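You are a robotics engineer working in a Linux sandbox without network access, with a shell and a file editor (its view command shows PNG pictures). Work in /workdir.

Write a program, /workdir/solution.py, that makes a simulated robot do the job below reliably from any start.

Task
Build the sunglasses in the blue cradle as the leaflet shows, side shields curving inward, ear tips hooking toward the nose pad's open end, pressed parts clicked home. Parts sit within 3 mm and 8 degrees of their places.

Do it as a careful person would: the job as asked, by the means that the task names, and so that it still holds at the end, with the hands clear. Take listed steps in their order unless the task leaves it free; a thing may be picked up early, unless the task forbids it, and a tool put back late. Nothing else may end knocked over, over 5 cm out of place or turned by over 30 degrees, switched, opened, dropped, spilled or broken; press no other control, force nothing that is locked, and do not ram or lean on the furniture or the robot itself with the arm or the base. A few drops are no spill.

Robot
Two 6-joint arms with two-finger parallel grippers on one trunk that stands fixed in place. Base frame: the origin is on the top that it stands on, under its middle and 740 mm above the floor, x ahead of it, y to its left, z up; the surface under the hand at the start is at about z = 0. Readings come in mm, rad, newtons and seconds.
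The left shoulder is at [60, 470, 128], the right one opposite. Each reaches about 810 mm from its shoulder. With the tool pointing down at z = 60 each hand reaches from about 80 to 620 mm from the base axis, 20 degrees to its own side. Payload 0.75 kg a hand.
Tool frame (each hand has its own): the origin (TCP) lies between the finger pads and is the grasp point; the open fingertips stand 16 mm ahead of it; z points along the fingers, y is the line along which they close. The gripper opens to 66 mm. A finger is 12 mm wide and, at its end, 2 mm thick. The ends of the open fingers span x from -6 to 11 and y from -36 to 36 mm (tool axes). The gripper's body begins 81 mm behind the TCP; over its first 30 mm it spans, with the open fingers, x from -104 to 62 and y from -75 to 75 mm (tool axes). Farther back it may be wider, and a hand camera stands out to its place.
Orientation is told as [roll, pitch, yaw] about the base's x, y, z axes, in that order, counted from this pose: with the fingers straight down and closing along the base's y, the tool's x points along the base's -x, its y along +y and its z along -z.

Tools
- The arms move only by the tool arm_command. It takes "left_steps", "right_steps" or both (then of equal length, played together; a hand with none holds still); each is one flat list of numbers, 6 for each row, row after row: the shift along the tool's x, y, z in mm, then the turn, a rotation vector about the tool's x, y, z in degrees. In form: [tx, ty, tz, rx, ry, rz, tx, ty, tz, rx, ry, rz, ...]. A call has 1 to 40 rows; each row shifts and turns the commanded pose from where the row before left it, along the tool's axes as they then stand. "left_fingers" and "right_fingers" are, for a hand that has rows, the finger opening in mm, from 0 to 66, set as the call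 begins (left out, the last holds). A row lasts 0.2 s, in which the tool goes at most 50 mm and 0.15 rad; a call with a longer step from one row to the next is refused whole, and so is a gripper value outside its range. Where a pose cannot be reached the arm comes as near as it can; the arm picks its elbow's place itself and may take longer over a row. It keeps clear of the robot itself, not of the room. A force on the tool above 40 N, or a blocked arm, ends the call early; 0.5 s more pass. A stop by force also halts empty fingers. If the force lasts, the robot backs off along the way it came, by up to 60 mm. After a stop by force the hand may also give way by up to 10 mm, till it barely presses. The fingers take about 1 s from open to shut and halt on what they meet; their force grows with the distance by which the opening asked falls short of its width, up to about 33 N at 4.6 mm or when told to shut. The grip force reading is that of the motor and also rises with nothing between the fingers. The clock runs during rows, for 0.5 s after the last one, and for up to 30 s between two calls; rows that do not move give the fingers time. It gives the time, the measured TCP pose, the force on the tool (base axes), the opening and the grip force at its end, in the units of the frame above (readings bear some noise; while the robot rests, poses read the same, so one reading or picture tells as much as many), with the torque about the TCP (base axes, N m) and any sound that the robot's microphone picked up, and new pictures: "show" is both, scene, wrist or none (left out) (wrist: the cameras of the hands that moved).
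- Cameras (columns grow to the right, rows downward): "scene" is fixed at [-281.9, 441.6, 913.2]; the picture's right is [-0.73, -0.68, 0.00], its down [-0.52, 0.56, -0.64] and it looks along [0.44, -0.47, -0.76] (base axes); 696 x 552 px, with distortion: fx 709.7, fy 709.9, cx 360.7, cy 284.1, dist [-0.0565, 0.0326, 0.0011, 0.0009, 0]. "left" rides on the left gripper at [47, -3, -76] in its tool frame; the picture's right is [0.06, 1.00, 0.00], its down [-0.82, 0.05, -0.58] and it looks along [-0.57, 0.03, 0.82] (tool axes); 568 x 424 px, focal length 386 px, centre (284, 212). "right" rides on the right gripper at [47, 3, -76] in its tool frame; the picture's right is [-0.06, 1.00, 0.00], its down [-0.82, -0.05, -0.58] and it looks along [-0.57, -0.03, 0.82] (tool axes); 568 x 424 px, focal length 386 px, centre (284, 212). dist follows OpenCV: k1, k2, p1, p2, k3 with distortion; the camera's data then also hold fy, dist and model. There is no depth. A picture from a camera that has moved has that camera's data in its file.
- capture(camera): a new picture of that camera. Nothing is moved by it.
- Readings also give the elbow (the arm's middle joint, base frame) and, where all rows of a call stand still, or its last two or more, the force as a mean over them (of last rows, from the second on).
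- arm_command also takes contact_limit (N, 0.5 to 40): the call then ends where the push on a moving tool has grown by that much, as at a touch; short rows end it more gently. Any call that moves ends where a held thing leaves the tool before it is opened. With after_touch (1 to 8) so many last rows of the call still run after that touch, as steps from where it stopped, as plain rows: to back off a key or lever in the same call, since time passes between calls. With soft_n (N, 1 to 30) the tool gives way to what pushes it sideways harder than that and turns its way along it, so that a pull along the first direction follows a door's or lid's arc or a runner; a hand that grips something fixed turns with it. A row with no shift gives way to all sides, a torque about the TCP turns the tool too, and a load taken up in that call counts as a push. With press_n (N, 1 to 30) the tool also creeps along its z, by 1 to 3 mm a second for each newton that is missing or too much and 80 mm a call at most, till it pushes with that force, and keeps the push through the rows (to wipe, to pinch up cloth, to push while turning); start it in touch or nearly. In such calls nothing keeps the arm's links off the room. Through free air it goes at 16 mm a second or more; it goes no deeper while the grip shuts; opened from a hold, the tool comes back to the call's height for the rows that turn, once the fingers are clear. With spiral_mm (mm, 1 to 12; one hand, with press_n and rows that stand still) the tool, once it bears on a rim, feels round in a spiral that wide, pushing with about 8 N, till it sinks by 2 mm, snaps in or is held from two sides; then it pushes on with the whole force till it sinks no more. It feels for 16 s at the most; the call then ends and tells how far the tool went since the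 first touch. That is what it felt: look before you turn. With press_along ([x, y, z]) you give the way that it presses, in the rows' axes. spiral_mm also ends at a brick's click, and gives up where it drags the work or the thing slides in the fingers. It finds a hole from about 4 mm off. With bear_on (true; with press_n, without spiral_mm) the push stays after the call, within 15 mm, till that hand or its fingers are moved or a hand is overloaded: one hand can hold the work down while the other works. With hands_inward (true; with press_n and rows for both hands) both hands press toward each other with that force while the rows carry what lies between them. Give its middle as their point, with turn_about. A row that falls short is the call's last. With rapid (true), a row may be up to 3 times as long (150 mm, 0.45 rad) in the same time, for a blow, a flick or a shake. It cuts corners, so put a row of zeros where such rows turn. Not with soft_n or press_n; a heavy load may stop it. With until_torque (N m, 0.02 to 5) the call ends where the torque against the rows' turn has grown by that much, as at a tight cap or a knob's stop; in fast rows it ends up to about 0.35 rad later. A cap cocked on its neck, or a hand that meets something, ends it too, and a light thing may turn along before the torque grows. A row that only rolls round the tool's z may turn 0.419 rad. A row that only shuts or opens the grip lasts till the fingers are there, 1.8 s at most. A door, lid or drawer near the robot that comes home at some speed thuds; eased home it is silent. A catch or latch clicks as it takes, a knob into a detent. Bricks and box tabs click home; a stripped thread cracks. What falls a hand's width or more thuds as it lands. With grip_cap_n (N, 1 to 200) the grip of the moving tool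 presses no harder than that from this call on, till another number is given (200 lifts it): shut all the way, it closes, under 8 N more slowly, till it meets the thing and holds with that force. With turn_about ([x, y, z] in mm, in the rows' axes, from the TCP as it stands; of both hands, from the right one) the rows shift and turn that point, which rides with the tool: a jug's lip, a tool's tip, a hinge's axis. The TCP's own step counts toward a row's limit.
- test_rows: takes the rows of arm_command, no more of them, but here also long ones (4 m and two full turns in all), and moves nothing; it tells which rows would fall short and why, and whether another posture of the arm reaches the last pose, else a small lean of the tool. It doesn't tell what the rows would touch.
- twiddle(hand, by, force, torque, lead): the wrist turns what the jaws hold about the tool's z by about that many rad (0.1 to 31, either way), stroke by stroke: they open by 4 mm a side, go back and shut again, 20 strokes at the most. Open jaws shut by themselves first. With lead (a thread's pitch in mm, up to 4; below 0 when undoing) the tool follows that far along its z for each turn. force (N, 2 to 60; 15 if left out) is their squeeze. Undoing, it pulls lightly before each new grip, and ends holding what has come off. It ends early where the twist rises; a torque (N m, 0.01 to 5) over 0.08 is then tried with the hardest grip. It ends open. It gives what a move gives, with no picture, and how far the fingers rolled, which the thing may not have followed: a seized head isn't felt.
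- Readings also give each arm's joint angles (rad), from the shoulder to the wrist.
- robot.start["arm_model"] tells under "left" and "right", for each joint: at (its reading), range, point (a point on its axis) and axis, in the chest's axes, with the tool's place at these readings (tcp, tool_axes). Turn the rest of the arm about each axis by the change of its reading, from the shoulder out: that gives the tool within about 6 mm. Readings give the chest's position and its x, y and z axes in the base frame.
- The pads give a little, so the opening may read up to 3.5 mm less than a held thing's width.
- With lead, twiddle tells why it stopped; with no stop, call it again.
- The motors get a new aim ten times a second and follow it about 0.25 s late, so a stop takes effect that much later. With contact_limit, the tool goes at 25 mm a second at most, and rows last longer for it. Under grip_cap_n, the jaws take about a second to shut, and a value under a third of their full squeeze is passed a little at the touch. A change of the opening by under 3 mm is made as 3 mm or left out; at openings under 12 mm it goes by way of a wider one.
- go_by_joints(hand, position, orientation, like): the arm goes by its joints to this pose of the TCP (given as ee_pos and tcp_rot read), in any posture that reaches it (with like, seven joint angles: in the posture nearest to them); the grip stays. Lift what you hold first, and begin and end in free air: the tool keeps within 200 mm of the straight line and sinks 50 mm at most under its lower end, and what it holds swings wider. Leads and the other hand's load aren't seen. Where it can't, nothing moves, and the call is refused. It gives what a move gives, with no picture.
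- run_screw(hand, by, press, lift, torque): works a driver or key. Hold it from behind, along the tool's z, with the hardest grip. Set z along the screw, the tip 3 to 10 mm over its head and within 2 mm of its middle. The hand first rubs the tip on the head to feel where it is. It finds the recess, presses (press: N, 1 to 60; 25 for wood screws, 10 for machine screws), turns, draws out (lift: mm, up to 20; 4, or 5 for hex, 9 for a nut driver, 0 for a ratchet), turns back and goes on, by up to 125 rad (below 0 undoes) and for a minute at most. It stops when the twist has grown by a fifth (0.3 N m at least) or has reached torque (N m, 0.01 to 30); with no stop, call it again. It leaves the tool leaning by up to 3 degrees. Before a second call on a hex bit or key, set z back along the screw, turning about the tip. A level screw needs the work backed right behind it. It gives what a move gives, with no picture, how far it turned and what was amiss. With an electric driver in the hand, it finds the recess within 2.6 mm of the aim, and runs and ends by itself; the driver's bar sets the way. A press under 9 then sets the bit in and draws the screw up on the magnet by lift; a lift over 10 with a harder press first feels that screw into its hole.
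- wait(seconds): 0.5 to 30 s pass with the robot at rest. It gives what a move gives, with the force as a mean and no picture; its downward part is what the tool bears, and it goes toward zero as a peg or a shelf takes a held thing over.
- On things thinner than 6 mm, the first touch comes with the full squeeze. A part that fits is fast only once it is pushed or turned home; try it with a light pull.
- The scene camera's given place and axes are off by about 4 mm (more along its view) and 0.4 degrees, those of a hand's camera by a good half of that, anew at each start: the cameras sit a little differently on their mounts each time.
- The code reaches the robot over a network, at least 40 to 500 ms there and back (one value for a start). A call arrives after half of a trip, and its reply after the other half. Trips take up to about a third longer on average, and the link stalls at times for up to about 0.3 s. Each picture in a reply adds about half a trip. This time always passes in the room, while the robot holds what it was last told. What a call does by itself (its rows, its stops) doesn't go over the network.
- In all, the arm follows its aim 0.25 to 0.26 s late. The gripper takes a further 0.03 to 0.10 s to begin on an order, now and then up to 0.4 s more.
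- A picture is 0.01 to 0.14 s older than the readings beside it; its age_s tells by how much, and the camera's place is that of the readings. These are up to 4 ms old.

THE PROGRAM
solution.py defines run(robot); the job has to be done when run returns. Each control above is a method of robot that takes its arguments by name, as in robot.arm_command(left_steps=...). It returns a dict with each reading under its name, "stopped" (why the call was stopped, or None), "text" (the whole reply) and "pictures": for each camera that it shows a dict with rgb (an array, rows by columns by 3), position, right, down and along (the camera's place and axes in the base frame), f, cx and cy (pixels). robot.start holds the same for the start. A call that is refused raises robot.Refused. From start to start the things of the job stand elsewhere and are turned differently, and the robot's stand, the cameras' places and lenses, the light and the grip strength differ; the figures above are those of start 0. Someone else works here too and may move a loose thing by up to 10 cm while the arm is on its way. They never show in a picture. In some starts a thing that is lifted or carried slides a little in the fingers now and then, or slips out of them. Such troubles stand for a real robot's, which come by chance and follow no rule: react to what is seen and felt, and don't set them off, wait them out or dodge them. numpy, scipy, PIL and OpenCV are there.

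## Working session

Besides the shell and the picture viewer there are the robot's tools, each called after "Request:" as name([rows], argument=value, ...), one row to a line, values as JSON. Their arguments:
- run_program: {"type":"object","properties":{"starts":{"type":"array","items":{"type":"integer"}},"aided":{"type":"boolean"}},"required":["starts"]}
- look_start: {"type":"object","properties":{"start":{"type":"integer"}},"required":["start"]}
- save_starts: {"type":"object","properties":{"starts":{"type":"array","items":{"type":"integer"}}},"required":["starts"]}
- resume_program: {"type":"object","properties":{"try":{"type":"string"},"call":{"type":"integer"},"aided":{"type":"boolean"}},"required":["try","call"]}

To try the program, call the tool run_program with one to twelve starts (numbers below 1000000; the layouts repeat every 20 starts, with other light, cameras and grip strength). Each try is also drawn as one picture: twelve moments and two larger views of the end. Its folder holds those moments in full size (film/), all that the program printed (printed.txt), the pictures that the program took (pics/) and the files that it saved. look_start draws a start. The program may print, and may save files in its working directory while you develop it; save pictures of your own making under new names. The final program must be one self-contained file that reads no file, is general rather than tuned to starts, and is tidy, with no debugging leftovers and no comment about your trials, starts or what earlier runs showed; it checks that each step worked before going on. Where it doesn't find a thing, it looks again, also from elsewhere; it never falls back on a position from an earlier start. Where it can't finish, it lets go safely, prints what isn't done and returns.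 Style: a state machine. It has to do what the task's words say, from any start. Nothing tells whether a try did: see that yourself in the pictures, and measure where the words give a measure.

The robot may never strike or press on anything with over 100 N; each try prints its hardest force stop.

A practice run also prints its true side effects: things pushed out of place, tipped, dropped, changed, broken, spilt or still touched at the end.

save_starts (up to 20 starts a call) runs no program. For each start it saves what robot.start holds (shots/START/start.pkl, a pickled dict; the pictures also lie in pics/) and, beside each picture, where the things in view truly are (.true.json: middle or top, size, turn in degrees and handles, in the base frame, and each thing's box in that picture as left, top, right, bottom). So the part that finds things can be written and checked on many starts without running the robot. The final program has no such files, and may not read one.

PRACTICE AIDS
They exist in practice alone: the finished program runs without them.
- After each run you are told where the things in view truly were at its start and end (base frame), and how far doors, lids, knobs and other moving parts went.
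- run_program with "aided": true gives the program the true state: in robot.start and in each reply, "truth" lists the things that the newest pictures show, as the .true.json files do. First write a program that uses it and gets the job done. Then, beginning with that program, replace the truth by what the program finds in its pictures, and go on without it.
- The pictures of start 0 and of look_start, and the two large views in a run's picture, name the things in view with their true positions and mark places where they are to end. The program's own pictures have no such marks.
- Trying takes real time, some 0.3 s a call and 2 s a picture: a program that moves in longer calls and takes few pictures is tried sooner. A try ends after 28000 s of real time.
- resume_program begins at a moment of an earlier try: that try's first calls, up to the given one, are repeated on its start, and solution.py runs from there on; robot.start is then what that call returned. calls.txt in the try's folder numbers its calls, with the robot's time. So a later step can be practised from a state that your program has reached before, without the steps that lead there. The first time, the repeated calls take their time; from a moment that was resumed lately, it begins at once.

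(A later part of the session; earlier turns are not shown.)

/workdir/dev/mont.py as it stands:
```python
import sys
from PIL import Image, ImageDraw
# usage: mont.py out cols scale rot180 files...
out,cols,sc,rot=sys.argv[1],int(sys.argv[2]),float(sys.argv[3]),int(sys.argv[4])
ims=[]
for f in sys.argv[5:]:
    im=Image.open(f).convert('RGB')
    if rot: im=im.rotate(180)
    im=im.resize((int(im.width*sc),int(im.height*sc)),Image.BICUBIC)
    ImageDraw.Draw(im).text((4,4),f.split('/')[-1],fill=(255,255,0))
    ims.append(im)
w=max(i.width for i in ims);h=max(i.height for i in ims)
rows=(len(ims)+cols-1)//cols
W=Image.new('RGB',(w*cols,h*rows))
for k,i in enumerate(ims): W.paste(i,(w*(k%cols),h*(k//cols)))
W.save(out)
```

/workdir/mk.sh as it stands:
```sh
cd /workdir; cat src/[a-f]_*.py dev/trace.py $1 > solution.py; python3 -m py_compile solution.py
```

```bash
cd /workdir; cp -r src /tmp/src_041; sh mk.sh; cat dev/trace.py | head -120; cat dev/x_drop.py
```

```text
# ================= development wrapper (not part of the final program)
import builtins,re,time,pickle,traceback
_log=open('log.txt','w',buffering=1); np.set_printoptions(precision=2,suppress=True,linewidth=250)
def log(*a): builtins.print(re.sub(r'\[ ','[',re.sub(' +',' ',' '.join(map(str,a)))),file=_log)
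def print(*a): builtins.print(*a); log('!!',*a)
class D: job=None; n=0; calls=0; view=None; fits=[]; steps=False; save=True
def tw(m): return to_twist(m)*[1,1,1,57.3,57.3,57.3]
def wrap(owner,name,before=None,after=None):
    f=getattr(owner,name) if owner else globals()[name]
    @functools.wraps(f)
    def g(*a,**k):
        if before: before(*a,**k)
        r=f(*a,**k)
        if after: after(r,*a,**k)
        return r
    setattr(owner,name,g) if owner else globals().__setitem__(name,g)
def draw(pic,scene,name,ks):
    im=cv2.resize(np.ascontiguousarray(pic.rgb),None,fx=2,fy=2,interpolation=cv2.INTER_CUBIC)
    for k in ks:
        e=pic.edges(scene,k)
        for p,o in zip(pic.project(apply(scene[k][1],e.points)),e.outline):
            cv2.circle(im,tuple(int(v) for v in ((p+.5)*2-.5)*16),12,(255,0,255) if o else (0,255,0),-1,cv2.LINE_AA,4)
    cv2.imwrite(name+'.jpg',im[::-1,::-1,::-1],[1,88])
def now(): return max(a.reply['time_s'] for a in D.job.world.arms)
def _state(name):
    def b(self): D.job=self; log(f'== {name} [{self.part.name}] t={now():.0f} call={D.calls} cpu={time.process_time():.0f} wall={time.strftime("%H:%M:%S")}')
    return b
for _n in 'survey find choose pick lift carry insert set_down check press recover inspect finish put_aside review'.split(): wrap(Job,_n,_state(_n))
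def _call(r,a,control,**k):
    extra=[l for l in a.reply['text'].split('\n') if 'as far as' in l or not l.startswith(('left','right','chest','time_s','picture','hardest','stops so'))]
    if extra and not k.get('show'): log('   reply',extra)
def _count(a,control,**k): D.calls+=1
wrap(Arm,'call',_count,_call)
_c=Arm.call
def _cc(a,control,**k):
    try: _c(a,control,**k)
    except Trouble: _call(None,a,control); log('   joints',backward(a.side,a.reading),'gap',a.gap,'F',a.force); raise
Arm.call=_cc
def _pic(p,a): D.n+=1; p.n=D.n; D.truth=a.reply.get('truth')
wrap(Arm,'picture',None,_pic)
def _fb(r,c,p,st,h,search): p.tries=getattr(p,'tries',[])+[(search,round(float(r[0]),2),r[1])]
wrap(Calibration,'fit_board',None,_fb)
def _take(p,w,_):
    log(f' pic {p.n} {"L" if p.side>0 else "R"}',p.shows_board,p.tries,'board',w.board()[:2,3],'%.1f'%tw(w.board())[5],'frame',tw(inverse(w.board())@w.frame())[[0,1,5]])
    if not p.shows_board or p.n<=10:
        v=w.view(p); draw(p,seen_from(v.camera,[(BOARD,w.board()),(FRAME,w.frame())]+v.others),f'o{p.n:03d}_board',[0,1])
wrap(World,'take_in',None,_take)
def _track(r,shape,guess,spread,view):
    w=D.job.world; p=view.picture; P=guess if r is None else r; p.k=getattr(p,'k',0)+1
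    m=apply(P,shape.middle)-apply(guess,shape.middle)
    log(f'   track {shape.material}','NONE' if r is None else '','moved',m,turn_vector(P[:3,:3]@guess[:3,:3].T)*57.3,'at',apply(inverse(w.frame())@P,(0,0,0)),'out %.2f/%.2f filled %.2f'%(agreement(shape,P,[view]),agreement(shape,P,[view],1.5),Evidence(view,shape,guess,14).filled(P)))
    draw(p,seen_from(view.camera,[(shape,P)]+view.others),f'o{p.n:03d}_{p.k}{shape.material}',[0,2])
    if D.save: pickle.dump(dict(rgb=p.rgb,f=p.focal,c=p.centre,side=p.side,gap=p.gap,camera=view.camera,guess=guess,spread=spread,result=r,shape=key(shape),others=[(key(s),m) for s,m in view.others]),open(f't{p.n:03d}_{p.k}.pkl','wb'))
def key(s):
    for n in 'BOARD FRAME TABLE LEAFLET STANDS GRIPPER LINK'.split():
        if s is globals()[n]: return n
    for k in (-1,1):
        if s is FINGERS[k]: return k
    return s.material
wrap(None,'track',None,_track)
def _rec(r,shape,middle,floors,views):
    P,lead=r; w=D.job.world
    log('   recognise',shape.material,floors,len(views),'lead %.2f'%lead,None if P is None else (apply(P,shape.middle),'tilt %.0f yaw %.0f'%(angle(P[:3,2],Z)/DEG,np.arctan2(P[1,0],P[0,0])/DEG)))
    if P is not None:
        for v in views: draw(v.picture,seen_from(v.camera,[(shape,P)]+v.others),f'o{v.picture.n:03d}_rec',[0])
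wrap(None,'recognise',None,_rec)
wrap(None,'sightings',None,lambda r,s,v:log('   sightings',s.material,[p.round() for p in r[:5]]))
wrap(None,'find_leaflet',None,lambda r,p,v:(log('   leaflet',None if r is None else tw(r),D.job.world.edges),cv2.imwrite(f'map{D.n}.png',np.uint8(127+127*v))))
def _plan(pl,w,part,placed,picks):
    if pl is None: return log('   plan NONE')
    g=pl.grasp; a=(part.placed@g.hand); b=pl.target@g.hand
    log(f'   plan {pl.arm.name} pinch {g.pinch.axis} {g.pinch.width} tilt {angle(a[:3,2],-Z)/DEG:.0f}>{angle(b[:3,2],-Z)/DEG:.0f} cost {pl.cost:.1f}','REST' if pl.symmetry is None else '')
wrap(World,'plan',None,_plan)
_lower=Arm.lower
def lower(a,tool,point=FINGERTIP,**k):
    c,go,rows=D.calls,Arm.go,[]
    def traced(self,aim): go(self,aim); rows.append('%.1f,%.1f,%.1f/%.0f'%(*self.error(tool,point),self.force[2]))
    Arm.go=traced
    try: r=_lower(a,tool,point,**k)
    finally: Arm.go=go
    log(f'   lower left {r:.1f} err',a.error(tool,point)[:2],'rot',turn_vector(tool[:3,:3]@a.tool()[:3,:3].T)*57.3,'n',D.calls-c,'F',a.force,'gap',a.gap)
    if k.get('stride',7)<=2.5 or r>k.get('near',.5)+.5: log('      steps',' '.join(rows))
    return r
Arm.lower=lower
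_rise=Arm.rise
def rise(a,height):
    top,go,rows=shift(0,0,height)@a.tool(),Arm.go,[]
    def traced(self,aim): go(self,aim); rows.append(self.error(top))
    Arm.go=traced
    try: _rise(a,height)
    finally: Arm.go=go
    log(f'   rise {height:.0f} n {len(rows)} worst',np.abs(np.array(rows))[:,:2].max(0),'gap',a.gap)
Arm.rise=rise
wrap(Arm,'grip',None,lambda r,a,o,s=200:log(f'   grip {o} -> {a.gap}'))
wrap(World,'travel',None,lambda r,w,a,t:log(f'   travel {a.name} to',t[:3,3].round(),'err',a.error(t).round(1)))
wrap(Arm,'anchor',lambda a:log('   anchor lag',tw(inverse(a.reading)@a.aim)),lambda r,a:log('   anchored',not a.adrift,tw(inverse(a.reading)@a.aim)))
_run=run
def run(robot):
    try: _run(robot)
    except Exception: log(traceback.format_exc()); raise
    log('end t',now(),'calls',D.calls,'pics',D.n,'cpu %.0f'%time.process_time())

# ---- practice only: the hand opens on the way, once for each chosen part
_init=Job.__init__
def _i(self,robot):
    _init(self,robot); w=self.world
    D.rng=np.random.default_rng(int(abs(robot.start['left_ee_pos'][0]*10+robot.start['right_ee_pos'][1]*1000)))
    todo,drops=MODES[D.rng.integers(len(MODES))]
    log('MODE',todo,drops)
    for k,p in enumerate(w.parts): p.done=k not in todo
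    D.drops=[w.parts[k] for k in drops]
Job.__init__=_i
_carry=Job.carry
def _c2(self):
    if self.part in D.drops:
        D.drops.remove(self.part); w,arm=self.world,self.plan.arm
        h=w.headroom(arm,self.holding(0),arm.gap,w.scene(arm),w.held(arm)) or 60
        a,b=arm.tool(),self.holding(h+10)
        for k in range(30):
            s=D.rng.uniform(0,1); t=blend(a,b,s); t=shift(0,0,3*k)@t
            if w.strain(arm,t)<np.inf and w.room(arm,t,arm.gap,w.scene(arm),w.held(arm))>15: break
        w.travel(arm,t); log('DROP',self.part.name,s,self.part.placed[:3,3])
        arm.grip(min(66,arm.gap+25)); arm.grip(0)
        raise Trouble('injected drop')
    return _carry(self)
Job.carry=_c2
Job.inspect=lambda self:self.finish
MODES=[((0,1),(0,1)),((3,4),(3,4)),((3,4,7,8),(7,8)),((2,3,5),(2,5))]
```

Request:
run_program(starts=[122,125,103,126,109,116,131,132,133,138,147,157])

```text
start 122: the program ran to its end; ended at 881 s after 707 calls; force stops 0; side effects: none; picture: runs/042_start122/film.png
truly, at the start (base frame, mm): black side shield middle [90.0, 270.0, 20.0], turned -45.0 degrees; black side shield middle [302.0, -198.0, 7.0], turned -34.0 degrees; brown lens middle [120.0, 200.0, 23.0], turned -90.0 degrees; red temple arm middle [230.0, -63.0, 59.0], turned -90.0 degrees; yellow ear tip middle [222.0, 275.0, 39.0], turned -90.0 degrees; brown lens middle [120.0, -60.0, 23.0], turned -90.0 degrees; blue temple arm middle [230.0, 207.0, 59.0], turned -90.0 degrees; green ear tip middle [222.0, -135.0, 39.0], turned -90.0 degrees; orange nose pad middle [127.0, -159.0, 14.0], turned 20.0 degrees; sunglasses leaflet middle [421.0, 122.0, 133.0], turned -91.0 degrees; white frame front middle [195.0, 70.0, 24.0], turned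 -90.0 degrees; sunglasses board middle [175.0, 70.0, 17.0], turned -90.0 degrees
truly, at the end (base frame, mm): black side shield middle [198.0, 132.0, 41.0], turned 91.0 degrees; black side shield middle [199.0, 6.0, 41.0], turned -89.0 degrees; brown lens middle [194.0, 103.0, 23.0], turned -89.0 degrees; red temple arm middle [198.0, 136.0, 71.0], turned -88.0 degrees; yellow ear tip middle [190.0, 136.0, 130.0], turned -89.0 degrees; brown lens middle [195.0, 35.0, 23.0], turned -90.0 degrees; blue temple arm middle [200.0, 3.0, 71.0], turned -89.0 degrees; green ear tip middle [191.0, 3.0, 130.0], turned -89.0 degrees; orange nose pad middle [193.0, 69.0, 30.0], turned -90.0 degrees; sunglasses leaflet middle [421.0, 122.0, 133.0], turned -91.0 degrees; white frame front middle [195.0, 69.0, 24.0], turned -89.0 degrees; sunglasses board middle [175.0, 70.0, 17.0], turned -90.0 degrees
The sunglasses are built.

start 125: the program ran to its end; ended at 982 s after 725 calls; force stops 0; side effects: none; picture: runs/042_start125/film.png
truly, at the start (base frame, mm): black side shield middle [263.0, 220.0, 20.0], turned -82.0 degrees; black side shield middle [107.0, -271.0, 20.0], turned -161.0 degrees; brown lens middle [120.0, 100.0, 23.0], turned -90.0 degrees; red temple arm middle [230.0, -163.0, 59.0], turned -90.0 degrees; yellow ear tip middle [222.0, 175.0, 39.0], turned -90.0 degrees; brown lens middle [120.0, -160.0, 23.0], turned -90.0 degrees; blue temple arm middle [230.0, 107.0, 59.0], turned -90.0 degrees; green ear tip middle [222.0, -235.0, 39.0], turned -90.0 degrees; orange nose pad middle [199.0, -179.0, 14.0], turned 2.0 degrees; sunglasses leaflet middle [482.0, -20.0, 133.0], turned -99.0 degrees; white frame front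 middle [195.0, -30.0, 24.0], turned -90.0 degrees; sunglasses board middle [175.0, -30.0, 17.0], turned -90.0 degrees
truly, at the end (base frame, mm): black side shield middle [199.0, 33.0, 41.0], turned 90.0 degrees; black side shield middle [199.0, -92.0, 41.0], turned -90.0 degrees; brown lens middle [195.0, 5.0, 23.0], turned -91.0 degrees; red temple arm middle [199.0, 37.0, 71.0], turned -90.0 degrees; yellow ear tip middle [191.0, 37.0, 130.0], turned -88.0 degrees; brown lens middle [195.0, -63.0, 23.0], turned -90.0 degrees; blue temple arm middle [199.0, -96.0, 71.0], turned -90.0 degrees; green ear tip middle [191.0, -96.0, 130.0], turned -90.0 degrees; orange nose pad middle [194.0, -29.0, 30.0], turned -90.0 degrees; white frame front middle [195.0, -29.0, 24.0], turned -90.0 degrees; sunglasses board middle [175.0, -30.0, 17.0], turned -90.0 degrees
The sunglasses are built.

start 103: the program ran to its end; ended at 826 s after 652 calls; force stops 0; side effects: none; picture: runs/042_start103/film.png
truly, at the start (base frame, mm): black side shield middle [218.0, 212.0, 20.0], turned 101.0 degrees; black side shield middle [197.0, -152.0, 20.0], turned 14.0 degrees; brown lens middle [120.0, 100.0, 23.0], turned -90.0 degrees; red temple arm middle [230.0, -163.0, 59.0], turned -90.0 degrees; yellow ear tip middle [222.0, 175.0, 39.0], turned -90.0 degrees; brown lens middle [120.0, -160.0, 23.0], turned -90.0 degrees; blue temple arm middle [230.0, 107.0, 59.0], turned -90.0 degrees; green ear tip middle [222.0, -235.0, 39.0], turned -90.0 degrees; orange nose pad middle [281.0, 91.0, 12.0], turned 101.0 degrees; sunglasses leaflet middle [476.0, 63.0, 133.0], turned -75.0 degrees
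truly, at the end (base frame, mm): black side shield middle [199.0, 33.0, 41.0], turned 90.0 degrees; black side shield middle [199.0, -92.0, 41.0], turned -90.0 degrees; brown lens middle [195.0, 4.0, 23.0], turned -90.0 degrees; red temple arm middle [199.0, 36.0, 71.0], turned -88.0 degrees; yellow ear tip middle [191.0, 36.0, 130.0], turned -90.0 degrees; brown lens middle [195.0, -64.0, 23.0], turned -90.0 degrees; blue temple arm middle [199.0, -96.0, 71.0], turned -90.0 degrees; green ear tip middle [191.0, -96.0, 130.0], turned -90.0 degrees; orange nose pad middle [194.0, -30.0, 30.0], turned -90.0 degrees; white frame front middle [195.0, -30.0, 24.0], turned -90.0 degrees; sunglasses leaflet middle [476.0, 63.0, 133.0], turned -75.0 degrees; sunglasses board middle [175.0, -30.0, 17.0], turned -90.0 degrees
The sunglasses are built.

start 126: the program ran to its end; ended at 1362 s after 829 calls; force stops 0; side effects: none; picture: runs/042_start126/film.png
truly, at the start (base frame, mm): black side shield middle [55.0, 249.0, 9.0], turned -50.0 degrees; black side shield middle [69.0, -261.0, 9.0], turned -117.0 degrees; brown lens middle [120.0, 150.0, 23.0], turned -90.0 degrees; red temple arm middle [230.0, -113.0, 59.0], turned -90.0 degrees; yellow ear tip middle [222.0, 225.0, 39.0], turned -90.0 degrees; brown lens middle [120.0, -110.0, 23.0], turned -90.0 degrees; blue temple arm middle [230.0, 157.0, 59.0], turned -90.0 degrees; green ear tip middle [222.0, -185.0, 39.0], turned -90.0 degrees; orange nose pad middle [278.0, 179.0, 13.0], turned 103.0 degrees
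truly, at the end (base frame, mm): black side shield middle [199.0, 82.0, 41.0], turned 90.0 degrees; black side shield middle [199.0, -43.0, 41.0], turned -90.0 degrees; brown lens middle [195.0, 54.0, 23.0], turned -90.0 degrees; red temple arm middle [199.0, 86.0, 71.0], turned -90.0 degrees; yellow ear tip middle [191.0, 86.0, 130.0], turned -91.0 degrees; brown lens middle [195.0, -14.0, 23.0], turned -90.0 degrees; blue temple arm middle [199.0, -47.0, 71.0], turned -88.0 degrees; green ear tip middle [190.0, -47.0, 130.0], turned -92.0 degrees; orange nose pad middle [194.0, 20.0, 30.0], turned -91.0 degrees; white frame front middle [195.0, 20.0, 24.0], turned -90.0 degrees; sunglasses leaflet middle [461.0, -22.0, 133.0], turned -81.0 degrees; sunglasses board middle [175.0, 20.0, 17.0], turned -90.0 degrees
The sunglasses are built.

start 109: the program ran to its end; ended at 1023 s after 727 calls; force stops 0; side effects: none; picture: runs/042_start109/film.png
truly, at the start (base frame, mm): black side shield middle [299.0, -29.0, 9.0], turned 36.0 degrees; black side shield middle [287.0, -133.0, 17.0], turned -148.0 degrees; brown lens middle [120.0, 100.0, 23.0], turned -90.0 degrees; red temple arm middle [230.0, -163.0, 59.0], turned -90.0 degrees; yellow ear tip middle [222.0, 175.0, 39.0], turned -90.0 degrees; brown lens middle [120.0, -160.0, 23.0], turned -90.0 degrees; blue temple arm middle [230.0, 107.0, 59.0], turned -90.0 degrees; green ear tip middle [222.0, -235.0, 39.0], turned -90.0 degrees; orange nose pad middle [273.0, 80.0, 14.0], turned -143.0 degrees; sunglasses leaflet middle [443.0, -43.0, 133.0], turned -96.0 degrees; white frame front middle [195.0, -30.0, 24.0], turned -90.0 degrees; sunglasses board middle [175.0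, -30.0, 17.0], turned -90.0 degrees
truly, at the end (base frame, mm): black side shield middle [200.0, 33.0, 41.0], turned 89.0 degrees; black side shield middle [198.0, -93.0, 41.0], turned -90.0 degrees; brown lens middle [195.0, 4.0, 23.0], turned -90.0 degrees; red temple arm middle [199.0, 37.0, 71.0], turned -91.0 degrees; yellow ear tip middle [191.0, 37.0, 130.0], turned -90.0 degrees; brown lens middle [195.0, -64.0, 23.0], turned -91.0 degrees; blue temple arm middle [199.0, -96.0, 71.0], turned -90.0 degrees; green ear tip middle [191.0, -96.0, 130.0], turned -91.0 degrees; orange nose pad middle [194.0, -29.0, 30.0], turned -91.0 degrees; sunglasses leaflet middle [443.0, -43.0, 133.0], turned -96.0 degrees; white frame front middle [195.0, -30.0, 24.0], turned -90.0 degrees; sunglasses board middle [175.0, -30.0, 17.0], turned -90.0 degrees
The sunglasses are built.

start 116: the program ran to its end; ended at 827 s after 396 calls; force stops 0; side effects: none; picture: runs/042_start116/film.png
truly, at the start (base frame, mm): black side shield middle [299.0, -66.0, 9.0], turned -171.0 degrees; black side shield middle [158.0, -273.0, 20.0], turned -48.0 degrees; brown lens middle [120.0, 100.0, 23.0], turned -90.0 degrees; red temple arm middle [230.0, -163.0, 59.0], turned -90.0 degrees; yellow ear tip middle [222.0, 175.0, 39.0], turned -90.0 degrees; brown lens middle [120.0, -160.0, 23.0], turned -90.0 degrees; blue temple arm middle [230.0, 107.0, 59.0], turned -90.0 degrees; green ear tip middle [222.0, -235.0, 39.0], turned -90.0 degrees; orange nose pad middle [135.0, 47.0, 14.0], turned -52.0 degrees; sunglasses leaflet middle [507.0, -44.0, 133.0], turned -98.0 degrees; white frame front middle [195.0, -30.0, 24.0], turned -90.0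 degrees; sunglasses board middle [175.0, -30.0, 17.0], turned -90.0 degrees
truly, at the end (base frame, mm): black side shield middle [299.0, -66.0, 9.0], turned -171.0 degrees; black side shield middle [158.0, -274.0, 20.0], turned -48.0 degrees; brown lens middle [195.0, -1.0, 24.0], turned -74.0 degrees; red temple arm middle [230.0, -164.0, 59.0], turned -90.0 degrees; yellow ear tip middle [222.0, 175.0, 39.0], turned -90.0 degrees; brown lens middle [120.0, -160.0, 23.0], turned -90.0 degrees; blue temple arm middle [230.0, 106.0, 59.0], turned -90.0 degrees; green ear tip middle [222.0, -235.0, 39.0], turned -90.0 degrees; orange nose pad middle [135.0, 46.0, 14.0], turned -52.0 degrees; white frame front middle [196.0, -31.0, 24.0], turned -90.0 degrees; sunglasses board middle [175.0, -30.0, 17.0], turned -90.0 degrees
left lens: it is not in its place
left lens: there is no way to grip it
left lens: there is no way to grip it
left lens: there is no way to grip it
left lens: there is no way to grip it
left lens: there is no way to grip it
left lens: there is no way to grip it
left lens: there is no way to grip it
left lens: there is no way to grip it
Not done: left lens, right lens, nose pad, red temple, blue temple, left shield, right shield, yellow ear tip, green ear tip

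start 131: the program ran to its end; ended at 819 s after 676 calls; force stops 0; side effects: none; picture: runs/042_start131/film.png
truly, at the start (base frame, mm): black side shield middle [197.0, 123.0, 20.0], turned 172.0 degrees; black side shield middle [190.0, -169.0, 20.0], turned 173.0 degrees; brown lens middle [120.0, 100.0, 23.0], turned -90.0 degrees; red temple arm middle [230.0, -163.0, 59.0], turned -90.0 degrees; yellow ear tip middle [222.0, 175.0, 39.0], turned -90.0 degrees; brown lens middle [120.0, -160.0, 23.0], turned -90.0 degrees; blue temple arm middle [230.0, 107.0, 59.0], turned -90.0 degrees; green ear tip middle [222.0, -235.0, 39.0], turned -90.0 degrees; orange nose pad middle [253.0, 56.0, 14.0], turned -35.0 degrees; sunglasses leaflet middle [463.0, -136.0, 133.0], turned -94.0 degrees; white frame front middle [195.0, -30.0, 24.0], turned -90.0 degrees
truly, at the end (base frame, mm): black side shield middle [199.0, 33.0, 41.0], turned 90.0 degrees; black side shield middle [200.0, -93.0, 41.0], turned -89.0 degrees; brown lens middle [195.0, 4.0, 23.0], turned -90.0 degrees; red temple arm middle [199.0, 37.0, 71.0], turned -88.0 degrees; yellow ear tip middle [191.0, 36.0, 130.0], turned -85.0 degrees; brown lens middle [195.0, -64.0, 23.0], turned -90.0 degrees; blue temple arm middle [200.0, -96.0, 71.0], turned -87.0 degrees; green ear tip middle [191.0, -96.0, 130.0], turned -90.0 degrees; orange nose pad middle [194.0, -30.0, 30.0], turned -90.0 degrees; sunglasses leaflet middle [463.0, -136.0, 133.0], turned -94.0 degrees; white frame front middle [195.0, -30.0, 24.0], turned -90.0 degrees; sunglasses board middle [175.0, -30.0, 17.0], turned -90.0 degrees
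The sunglasses are built.

start 132: the program ran to its end; ended at 1054 s after 681 calls; force stops 0; side effects: none; picture: runs/042_start132/film.png
truly, at the start (base frame, mm): black side shield middle [122.0, 146.0, 20.0], turned -78.0 degrees; black side shield middle [171.0, -266.0, 20.0], turned -6.0 degrees; brown lens middle [120.0, 100.0, 23.0], turned -90.0 degrees; red temple arm middle [230.0, -163.0, 59.0], turned -90.0 degrees; yellow ear tip middle [222.0, 175.0, 39.0], turned -90.0 degrees; brown lens middle [120.0, -160.0, 23.0], turned -90.0 degrees; blue temple arm middle [230.0, 107.0, 59.0], turned -90.0 degrees; green ear tip middle [222.0, -235.0, 39.0], turned -90.0 degrees; orange nose pad middle [178.0, 113.0, 14.0], turned -11.0 degrees; sunglasses leaflet middle [488.0, 21.0, 133.0], turned -97.0 degrees
truly, at the end (base frame, mm): black side shield middle [199.0, 32.0, 41.0], turned 90.0 degrees; black side shield middle [200.0, -93.0, 41.0], turned -91.0 degrees; brown lens middle [196.0, 4.0, 23.0], turned -90.0 degrees; red temple arm middle [200.0, 36.0, 71.0], turned -90.0 degrees; yellow ear tip middle [191.0, 36.0, 130.0], turned -90.0 degrees; brown lens middle [196.0, -64.0, 23.0], turned -90.0 degrees; blue temple arm middle [200.0, -96.0, 71.0], turned -90.0 degrees; green ear tip middle [191.0, -96.0, 130.0], turned -91.0 degrees; orange nose pad middle [194.0, -30.0, 30.0], turned -91.0 degrees; white frame front middle [196.0, -30.0, 24.0], turned -90.0 degrees; sunglasses board middle [175.0, -30.0, 17.0], turned -90.0 degrees
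The sunglasses are built.

start 133: the program ran to its end; ended at 884 s after 673 calls; force stops 0; side effects: none; picture: runs/042_start133/film.png
truly, at the start (base frame, mm): black side shield middle [103.0, 187.0, 20.0], turned -10.0 degrees; black side shield middle [264.0, -10.0, 20.0], turned 119.0 degrees; brown lens middle [120.0, 100.0, 23.0], turned -90.0 degrees; red temple arm middle [230.0, -163.0, 59.0], turned -90.0 degrees; yellow ear tip middle [222.0, 175.0, 39.0], turned -90.0 degrees; brown lens middle [120.0, -160.0, 23.0], turned -90.0 degrees; blue temple arm middle [230.0, 107.0, 59.0], turned -90.0 degrees; green ear tip middle [222.0, -235.0, 39.0], turned -90.0 degrees; orange nose pad middle [266.0, 196.0, 14.0], turned -9.0 degrees; sunglasses leaflet middle [459.0, -141.0, 133.0], turned -84.0 degrees
truly, at the end (base frame, mm): black side shield middle [199.0, 34.0, 41.0], turned 90.0 degrees; black side shield middle [199.0, -92.0, 41.0], turned -90.0 degrees; brown lens middle [195.0, 4.0, 23.0], turned -89.0 degrees; red temple arm middle [199.0, 37.0, 71.0], turned -90.0 degrees; yellow ear tip middle [191.0, 36.0, 130.0], turned -89.0 degrees; brown lens middle [195.0, -64.0, 23.0], turned -90.0 degrees; blue temple arm middle [199.0, -96.0, 71.0], turned -89.0 degrees; green ear tip middle [191.0, -96.0, 130.0], turned -90.0 degrees; orange nose pad middle [194.0, -30.0, 30.0], turned -90.0 degrees; sunglasses leaflet middle [459.0, -141.0, 133.0], turned -84.0 degrees; white frame front middle [195.0, -30.0, 24.0], turned -90.0 degrees; sunglasses board middle [175.0, -29.0, 17.0], turned -90.0 degrees
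The sunglasses are built.

start 138: the program ran to its end; ended at 1031 s after 795 calls; force stops 0; side effects: none; picture: runs/042_start138/film.png
truly, at the start (base frame, mm): black side shield middle [166.0, 247.0, 20.0], turned -153.0 degrees; black side shield middle [92.0, -239.0, 18.0], turned 162.0 degrees; brown lens middle [120.0, 150.0, 23.0], turned -90.0 degrees; red temple arm middle [230.0, -113.0, 59.0], turned -90.0 degrees; yellow ear tip middle [222.0, 225.0, 39.0], turned -90.0 degrees; brown lens middle [120.0, -110.0, 23.0], turned -90.0 degrees; blue temple arm middle [230.0, 157.0, 59.0], turned -90.0 degrees; green ear tip middle [222.0, -185.0, 39.0], turned -90.0 degrees; orange nose pad middle [277.0, 166.0, 14.0], turned -113.0 degrees; white frame front middle [195.0, 20.0, 24.0], turned -90.0 degrees; sunglasses leaflet middle [517.0, 24.0, 133.0], turned -106.0 degrees
truly, at the end (base frame, mm): black side shield middle [198.0, 82.0, 41.0], turned 91.0 degrees; black side shield middle [200.0, -44.0, 41.0], turned -89.0 degrees; brown lens middle [194.0, 53.0, 23.0], turned -89.0 degrees; red temple arm middle [198.0, 85.0, 71.0], turned -89.0 degrees; yellow ear tip middle [190.0, 85.0, 130.0], turned -89.0 degrees; brown lens middle [195.0, -15.0, 23.0], turned -89.0 degrees; blue temple arm middle [200.0, -47.0, 71.0], turned -89.0 degrees; green ear tip middle [192.0, -47.0, 130.0], turned -91.0 degrees; orange nose pad middle [194.0, 19.0, 30.0], turned -90.0 degrees; white frame front middle [195.0, 19.0, 24.0], turned -89.0 degrees; sunglasses board middle [175.0, 20.0, 17.0], turned -90.0 degrees
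right shield: there is no way to grip it
The sunglasses are built.

start 147: the program ran to its end; ended at 942 s after 691 calls; force stops 0; side effects: none; picture: runs/042_start147/film.png
truly, at the start (base frame, mm): black side shield middle [153.0, 273.0, 20.0], turned 100.0 degrees; black side shield middle [152.0, -155.0, 20.0], turned 54.0 degrees; brown lens middle [120.0, 200.0, 23.0], turned -90.0 degrees; red temple arm middle [230.0, -63.0, 59.0], turned -90.0 degrees; yellow ear tip middle [222.0, 275.0, 39.0], turned -90.0 degrees; brown lens middle [120.0, -60.0, 23.0], turned -90.0 degrees; blue temple arm middle [230.0, 207.0, 59.0], turned -90.0 degrees; green ear tip middle [222.0, -135.0, 39.0], turned -90.0 degrees; orange nose pad middle [69.0, 293.0, 12.0], turned 78.0 degrees; sunglasses leaflet middle [464.0, -54.0, 133.0], turned -105.0 degrees
truly, at the end (base frame, mm): black side shield middle [198.0, 131.0, 41.0], turned 90.0 degrees; black side shield middle [199.0, 6.0, 41.0], turned -89.0 degrees; brown lens middle [194.0, 103.0, 23.0], turned -78.0 degrees; red temple arm middle [198.0, 135.0, 71.0], turned -91.0 degrees; yellow ear tip middle [189.0, 135.0, 130.0], turned -90.0 degrees; brown lens middle [195.0, 35.0, 23.0], turned -89.0 degrees; blue temple arm middle [199.0, 3.0, 71.0], turned -91.0 degrees; green ear tip middle [191.0, 3.0, 130.0], turned -90.0 degrees; orange nose pad middle [193.0, 69.0, 30.0], turned -89.0 degrees; white frame front middle [195.0, 69.0, 24.0], turned -89.0 degrees; sunglasses board middle [174.0, 69.0, 17.0], turned -90.0 degrees; sunglasses leaflet middle [464.0, -54.0, 133.0], turned -105.0 degrees
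The sunglasses are built.

start 157: the program ran to its end; ended at 921 s after 730 calls; force stops 0; side effects: none; picture: runs/042_start157/film.png
truly, at the start (base frame, mm): black side shield middle [241.0, 291.0, 9.0], turned -82.0 degrees; black side shield middle [272.0, 106.0, 20.0], turned -129.0 degrees; brown lens middle [120.0, 150.0, 23.0], turned -90.0 degrees; red temple arm middle [230.0, -113.0, 59.0], turned -90.0 degrees; yellow ear tip middle [222.0, 225.0, 39.0], turned -90.0 degrees; brown lens middle [120.0, -110.0, 23.0], turned -90.0 degrees; blue temple arm middle [230.0, 157.0, 59.0], turned -90.0 degrees; green ear tip middle [222.0, -185.0, 39.0], turned -90.0 degrees; orange nose pad middle [221.0, 189.0, 14.0], turned -95.0 degrees
truly, at the end (base frame, mm): black side shield middle [199.0, 83.0, 41.0], turned 89.0 degrees; black side shield middle [199.0, -43.0, 41.0], turned -90.0 degrees; brown lens middle [194.0, 54.0, 23.0], turned -90.0 degrees; red temple arm middle [198.0, 87.0, 71.0], turned -91.0 degrees; yellow ear tip middle [190.0, 87.0, 130.0], turned -90.0 degrees; brown lens middle [195.0, -14.0, 23.0], turned -90.0 degrees; blue temple arm middle [199.0, -46.0, 71.0], turned -89.0 degrees; green ear tip middle [191.0, -46.0, 130.0], turned -90.0 degrees; orange nose pad middle [193.0, 20.0, 30.0], turned -89.0 degrees; sunglasses leaflet middle [452.0, 67.0, 133.0], turned -78.0 degrees; white frame front middle [195.0, 20.0, 24.0], turned -90.0 degrees
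The sunglasses are built.
```

```bash
cd /workdir; awk '/== choose/{c++} c>=1' runs/042_start116/log.txt | head -75 | cut -c1-260
```

```text
== choose [left lens] t=108 call=37 cpu=15 wall=18:27:33
 travel right to [260. -400. 230.] err [1.2 -0. 5.1]
 plan left pinch [1. 0. 0.] 42 tilt 0>0 cost 3.4 
== pick [left lens] t=116 call=38 cpu=16 wall=18:27:41
 grip 58 -> 58.0
 travel left to [121. 96. 78.] err [-1.4 -2.6 5.9]
 lower left 2.2 err [-1.05 1.63] rot [-0.18 0.01 0.05] n 0 F [0.7 2.6 1.4] gap 58.0
 pic 17 L True [(0, 0.9, 396)] board [195.39 -30.34] -0.1 frame [-0.1 -0.02 -0.04]
 track brown moved [-0.35 0.13 -0.31] [1.81 -0.52 -0. ] at [-75.31 130.16 20.47] out 1.00/1.00 filled 0.91
 lower left 2.3 err [1.01 1.22] rot [0.35 -0.22 0.11] n 2 F [0.5 -3.2 5.2] gap 58.0
 pic 18 L True [(0, 0.95, 281)] board [195.22 -30.28] -0.1 frame [-0.09 -0.02 -0.04]
 track brown moved [0.12 -0.01 -0.23] [0.1 0.18 0.01] at [-75.2 130.28 20.55] out 1.00/1.00 filled 0.92
 lower left -0.9 err [0.02 0.08] rot [0.39 -0.01 0.09] n 6 F [0.5 -1.4 4.8] gap 58.0
 grip 0 -> 40.6
== lift [left lens] t=137 call=52 cpu=17 wall=18:28:05
 pic 19 L True [(0, 0.93, 120)] board [195.06 -30.21] -0.1 frame [-0.09 -0.01 -0.04]
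 track brown moved [0.05 0.66 -0.33] [-0.22 0.07 -0. ] at [-74.37 131.44 20.75] out 0.94/0.96 filled 0.95
 rise 30 n 5 worst [1.06 1.75] gap 40.6
 pic 20 L True [(0, 0.94, 245)] board [195.02 -29.99] -0.1 frame [-0. -0.27 -0.06]
 track brown moved [0. -0.01 -0.02] [-0.18 -0.17 -0.01] at [-73.83 130.21 48.34] out 0.87/0.87 filled 0.96
== carry [left lens] t=145 call=59 cpu=17 wall=18:28:20
 travel left to [195. 0. 87.] err [1.6 -4.1 10.2]
== insert [left lens] t=149 call=61 cpu=17 wall=18:28:24
 lower left 1.3 err [-0.38 0.59] rot [0.21 -0.18 -0.01] n 2 F [1.7 -8. 2.5] gap 40.6
 pic 21 L True [(0, 0.86, 389)] board [195.35 -30.12] -0.2 frame [-0.2 -0.1 -0.03]
 track brown moved [0.04 0.03 0.05] [0.16 -0.3 -0. ] at [0.95 33.34 41.95] out 0.87/0.88 filled 0.98
 lower left 0.8 err [0.42 0.03] rot [0.51 0.25 0.1 ] n 5 F [0. -3. 5.6] gap 40.6
 pic 22 L True [(0, 0.85, 363)] board [195.44 -30.18] -0.3 frame [-0.28 0.02 -0. ]
 track brown moved [0. 0.04 0.04] [0.14 0.25 -0. ] at [-0.28 34.49 28.59] out 0.90/0.93 filled 0.98
 lower left 0.5 err [0.8 -0.01] rot [0.42 -0.18 0.19] n 1 F [0.2 -1.3 4.4] gap 40.6
 steps 0.8,-0.0,-0.5/4
 lower left -0.7 err [1.11 -0.16] rot [0.25 -0.18 0.19] n 1 F [-0.3 0.5 3.9] gap 40.6
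 steps 1.1,-0.2,0.7/4
 lower left -0.7 err [1.11 -0.16] rot [0.25 -0.18 0.19] n 0 F [-0.3 0.5 3.9] gap 40.6
 grip 66 -> 65.0
 rise 30 n 5 worst [10.08 1.78] gap 65.7
== check [left lens] t=170 call=78 cpu=18 wall=18:28:51
 pic 23 L True [(0, 0.82, 500)] board [195.83 -30.69] -0.3 frame [-0.12 -0.2 0.11]
 track brown moved [-0.99 -3.78 0.85] [-7.89 3.46 -0.01] at [-1.09 29.94 21.88] out 1.00/1.00 filled 1.00
 grip 66 -> 65.7
 travel left to [137. 18. 150.] err [-1.7 -1.2 14.6]
 pic 24 L True [(0, 0.86, 474)] board [196.15 -30.3 ] -0.3 frame [0.03 -0.47 0.05]
 track brown moved [-0.73 -3.75 0.93] [-7.96 4.65 0. ] at [-0.87 29.97 21.95] out 0.88/0.93 filled 1.00
 travel left to [223. 84. 135.] err [1.1 -0.8 10.5]
 pic 25 L True [(0, 0.88, 724)] board [196.05 -30.34] -0.3 frame [0.04 -0.48 0.05]
 track brown moved [-0.93 -3.9 0.64] [-7.05 1.98 0. ] at [-0.98 29.85 21.66] out 0.96/0.96 filled 0.94
== press [left lens] t=183 call=83 cpu=20 wall=18:29:05
 grip 0 -> 0.0
 travel left to [195. -0. 81.] err [0.5 -2.3 9.4]
 lower left 3.0 err [0.64 -0.21] rot [0.39 0.14 0.21] n 2 F [1.4 -4.9 3.8] gap 0.0
 pic 26 L True [(0, 0.92, 193)] board [196.22 -30.44] -0.4 frame [0.08 -0.52 0.03]
 lower left 0.2 err [0.68 -1.39] rot [-0.31 0.11 0.03] n 3 F [-2.9 9.8 2. ] gap 0.0
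 lower left 5.8 err [-0.06 -0.23] rot [-0.36 -0.05 0.14] n 13 F [-2.3 9.1 7.9] gap 0.0
 steps 0.4,-1.8,-6.7/1 0.2,-0.9,-6.2/3 0.1,-0.7,-6.0/7 0.1,-0.5,-5.9/11 0.0,-0.5,-5.8/16 0.0,-0.4,-5.8/17 0.1,-0.3,-5.6/18 0.1,-0.3,-5.6/21 0.1,-0.2,-5.6/23 0.1,-0.2,-5.5/26 0.1,-0.1,-5.5/29 0.1,-0.1,-5.5/33 -0.1,-0.2,-5.8/8
 rise 30 n 5 worst [0.93 2.48] gap 0.0
 grip 66 -> 65.9
== check [left lens] t=218 call=111 cpu=20 wall=18:29:52
 pic 27 L True [(0, 0.84, 511)] board [196.03 -30.88] -0.3 frame [0.27 -0.45 0.01]
 track brown moved [-0.96 -4.09 -0.05] [-8.29 1.76 -0.02] at [-1. 29.61 20.97] out 0.97/0.97 filled 0.98
 grip 66 -> 65.9
 travel left to [143. -24. 150.] err [0.6 -2.8 16.8]
 pic 28 L True [(0, 0.89, 639)] board [196.21 -30.47] -0.3 frame [0.32 -0.63 0. ]
 track brown moved [-0.5 -3.85 -0.44] [-3.94 3.25 -0. ] at [-0.59 30.01 20.57] out 0.90/1.00 filled 0.97
 travel left to [166. 82. 135.] err [0.9 -2. 8.9]
 pic 29 L True [(0, 0.91, 624)] board [196.47 -30.46] -0.4 frame [0.32 -0.65 -0. ]
 track brown moved [-1.14 -3.36 1.44] [-6.8 4.03 0. ] at [-1.26 30.4 22.46] out 0.87/0.87 filled 0.96
 travel left to [265. 53. 135.] err [2.8 -1.4 7. ]
 pic 30 L True [(0, 0.86, 600)] board [196.31 -30.54] -0.4 frame [0.32 -0.62 -0.01]
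 track brown moved [-1.24 -3.98 0.07] [-8.89 -0.19 -0.01] at [-1.2 29.7 21.09] out 0.98/0.98 filled 1.00
 grip 66 -> 65.9
 travel left to [143. -24. 150.] err [0.2 -1.9 10.9]
 pic 31 L True [(0, 0.87, 697)] board [196.39 -30.46] -0.4 frame [0.34 -0.64 -0.02]
 travel left to [166. 82. 135.] err [0.9 -1.6 9.5]
 pic 32 L True [(0, 0.89, 674)] board [196.49 -30.46] -0.4 frame [0.34 -0.66 -0.01]
 sightings brown [array([197., -0., 22.]), array([231., -152., 22.]), array([297., -62., 4.]), array([135., 44., 11.])]
```

```bash
cd /workdir; awk '/== choose/{c++} c>=1' runs/042_start147/log.txt | head -60 | cut -c1-260
```

```text
== choose [left lens] t=116 call=39 cpu=16 wall=18:27:17
 travel left to [260. 400. 230.] err [2.8 -0.2 5.1]
 plan left pinch [1. 0. 0.] 42 tilt 0>0 cost 2.7 
== pick [left lens] t=123 call=40 cpu=16 wall=18:27:24
 grip 58 -> 58.0
 travel left to [115. 197. 78.] err [0.1 -2.5 3. ]
 lower left -0.5 err [0.16 -0.65] rot [-0.79 -0.06 -0.02] n 0 F [1.4 -1.4 5.8] gap 58.0
 pic 17 L True [(0, 0.85, 372)] board [190.89 71.35] 0.6 frame [0.11 -0.03 -0.04]
 track brown moved [-0.15 0.27 -0.41] [2.58 -0.03 -0. ] at [-75.35 130.33 20.48] out 1.00/1.00 filled 0.98
 lower left 3.0 err [0.74 -4.18] rot [0.07 -0.36 0.04] n 1 F [-0.6 4.9 1.3] gap 58.0
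 pic 18 L True [(0, 0.88, 282)] board [190.87 71.37] 0.6 frame [0.13 -0.03 -0.05]
 track brown moved [0.12 -0.02 -0.25] [0.04 0.12 0.01] at [-75.3 130.47 20.63] out 1.00/1.00 filled 0.99
 lower left -0.3 err [0.2 -0.63] rot [0.39 -0.06 0.46] n 9 F [1.5 -1.4 5.6] gap 58.0
 grip 0 -> 40.6
== lift [left lens] t=145 call=56 cpu=17 wall=18:27:52
 pic 19 L True [(0, 0.9, 115)] board [190.86 71.35] 0.6 frame [0.15 -0.02 -0.06]
 track brown moved [0.07 -0.27 -0.33] [-0.44 0.37 0.02] at [-75.72 130.45 20.63] out 0.99/0.99 filled 1.00
 rise 30 n 5 worst [0.64 1.63] gap 40.6
 pic 20 L True [(0, 0.87, 274)] board [190.65 71.34] 0.7 frame [0.28 0.01 -0. ]
 track brown moved [0.01 -0.03 -0.12] [-0.25 0.09 0.01] at [-74.88 129.96 52.38] out 0.97/0.99 filled 1.00
== carry [left lens] t=153 call=63 cpu=18 wall=18:28:05
 travel left to [190. 103. 86.] err [1.1 -3.4 8.6]
== insert [left lens] t=157 call=65 cpu=18 wall=18:28:10
 lower left 2.9 err [0. -0.68] rot [0.21 0.16 0. ] n 3 F [-0.1 -0.8 5.6] gap 40.0
 pic 21 L True [(0, 0.88, 383)] board [190.62 71.27] 0.6 frame [0.12 0.12 -0.02]
 track brown moved [0.01 0.12 0.03] [0.26 0.89 0. ] at [0.7 34.81 42.84] out 0.90/1.00 filled 1.00
 lower left 0.1 err [0.76 -0.04] rot [-0.17 -0.1 0.2 ] n 3 F [1.2 -2. 5.1] gap 40.0
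 pic 22 L True [(0, 0.88, 340)] board [190.63 71.29] 0.6 frame [0.05 0.14 0.01]
 track brown moved [-0.02 0.17 0.2 ] [0.57 -0.05 0.01] at [-0.7 34.19 29.19] out 0.93/0.93 filled 1.00
 lower left 0.3 err [0.38 0.07] rot [-0.63 0.8 0.21] n 2 F [-0.3 0.3 3.7] gap 40.0
 steps 0.7,-0.0,-1.5/4 0.4,0.1,-0.3/4
 lower left -0.2 err [0.69 0.23] rot [-0.74 0.74 0.21] n 1 F [-0.4 2.7 4.6] gap 40.0
 steps 0.7,0.2,0.2/5
 lower left -0.2 err [0.69 0.23] rot [-0.74 0.74 0.21] n 0 F [-0.4 2.7 4.6] gap 40.0
 grip 66 -> 66.0
 rise 30 n 5 worst [1.15 1.64] gap 66.0
== check [left lens] t=176 call=82 cpu=19 wall=18:28:37
 pic 23 L True [(0, 0.84, 484)] board [190.8 71.28] 0.6 frame [-0.25 0.21 -0.01]
 track brown moved [-0.26 -0.2 -0.33] [1.41 0.56 -0. ] at [-0.28 33.85 20.67] out 0.99/1.00 filled 1.00
== press [left lens] t=177 call=83 cpu=19 wall=18:28:39
 grip 0 -> 0.0
 travel left to [190. 102. 81.] err [2. -2.3 6.9]
 lower left 1.2 err [-0.41 0.29] rot [0.64 0.16 0.19] n 3 F [0.1 -2.6 5.3] gap 0.0
 pic 24 L True [(0, 0.85, 172)] board [190.94 71.25] 0.6 frame [-0.45 0.29 0.05]
 lower left 1.0 err [-0.66 -0.53] rot [0.44 0.29 0.37] n 2 F [-0.4 -0.7 5.7] gap 0.0
 reply ['heard: snap']
 lower left 4.5 err [-0.34 -1.66] rot [0.11 0.18 -0.11] n 8 F [2.9 -5.8 7.4] gap 0.0
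 steps -0.9,0.0,-8.5/4 -0.1,-1.4,-6.0/5 -0.1,-1.3,-5.8/8 -0.1,-1.1,-5.6/10 -0.1,-1.1,-5.5/10 0.2,-1.1,-5.2/16 -0.2,-1.5,-4.3/17 -0.3,-1.7,-4.5/7
 rise 30 n 5 worst [1.33 1.88] gap 0.0
== check [left lens] t=203 call=105 cpu=20 wall=18:29:12
 pic 25 L True [(0, 0.84, 198)] board [191.23 71.11] 0.6 frame [-0.58 0.45 -0.01]
 track brown moved [0.01 -0.29 -1.58] [2.07 0.08 -0. ] at [0.01 33.79 19.42] out 1.00/1.00 filled 1.00
== choose [left lens] t=204 call=106 cpu=20 wall=18:29:14
 travel left to [260. 400. 230.] err [-0.1 -0.2 2.7]
 plan left pinch [1. 0. 0.] 42 tilt 0>0 cost 4.1 
== pick [right lens] t=208 call=107 cpu=21 wall=18:29:18
 grip 58 -> 58.6
 travel left to [118. -63. 77.] err [1.4 -6.9 10.6]
 lower left -0.2 err [-0.21 2.23] rot [-0.25 0.04 0.16] n 0 F [-2. 9. 0.4] gap 58.6
 pic 26 L True [(0, 1.0, 89)] board [191.05 71.04] 0.5 frame [-0.57 0.47 -0. ]
```

```bash
cd /workdir; ls runs/042_start116 | head -30; sed -n 66,82p runs/042_start116/calls.txt | cut -c1-330
```

```text
calls.txt
film
film.png
log.txt
map10.png
map102.png
map114.png
map42.png
map54.png
map66.png
map78.png
map90.png
o001_board.jpg
o002_board.jpg
o003_board.jpg
o004_board.jpg
o005_board.jpg
o006_board.jpg
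o007_board.jpg
o008_board.jpg
o009_board.jpg
o010_board.jpg
o011_rec.jpg
o012_rec.jpg
o013_rec.jpg
o014_rec.jpg
o015_rec.jpg
o016_rec.jpg
o017_1brown.jpg
o018_1brown.jpg
66 129.3 s arm_command
67 130.2 s arm_command
68 131.2 s arm_command
69 132.1 s arm_command
70 133.0 s arm_command
71 134.0 s arm_command
72 137.3 s arm_command
73 138.3 s arm_command
74 139.9 s arm_command
75 140.9 s arm_command
76 141.8 s arm_command
77 143.0 s arm_command
78 144.3 s arm_command
79 145.3 s arm_command
80 147.9 s arm_command
81 148.9 s arm_command
82 150.2 s arm_command
```

```bash
cd /workdir; python3 dev/mont.py /tmp/m.png 2 0.7 0 runs/042_start116/o022_1brown.jpg runs/042_start116/o023_1brown.jpg runs/042_start116/o027_1brown.jpg runs/042_start116/o030_1brown.jpg
```

```text
(no output)
```

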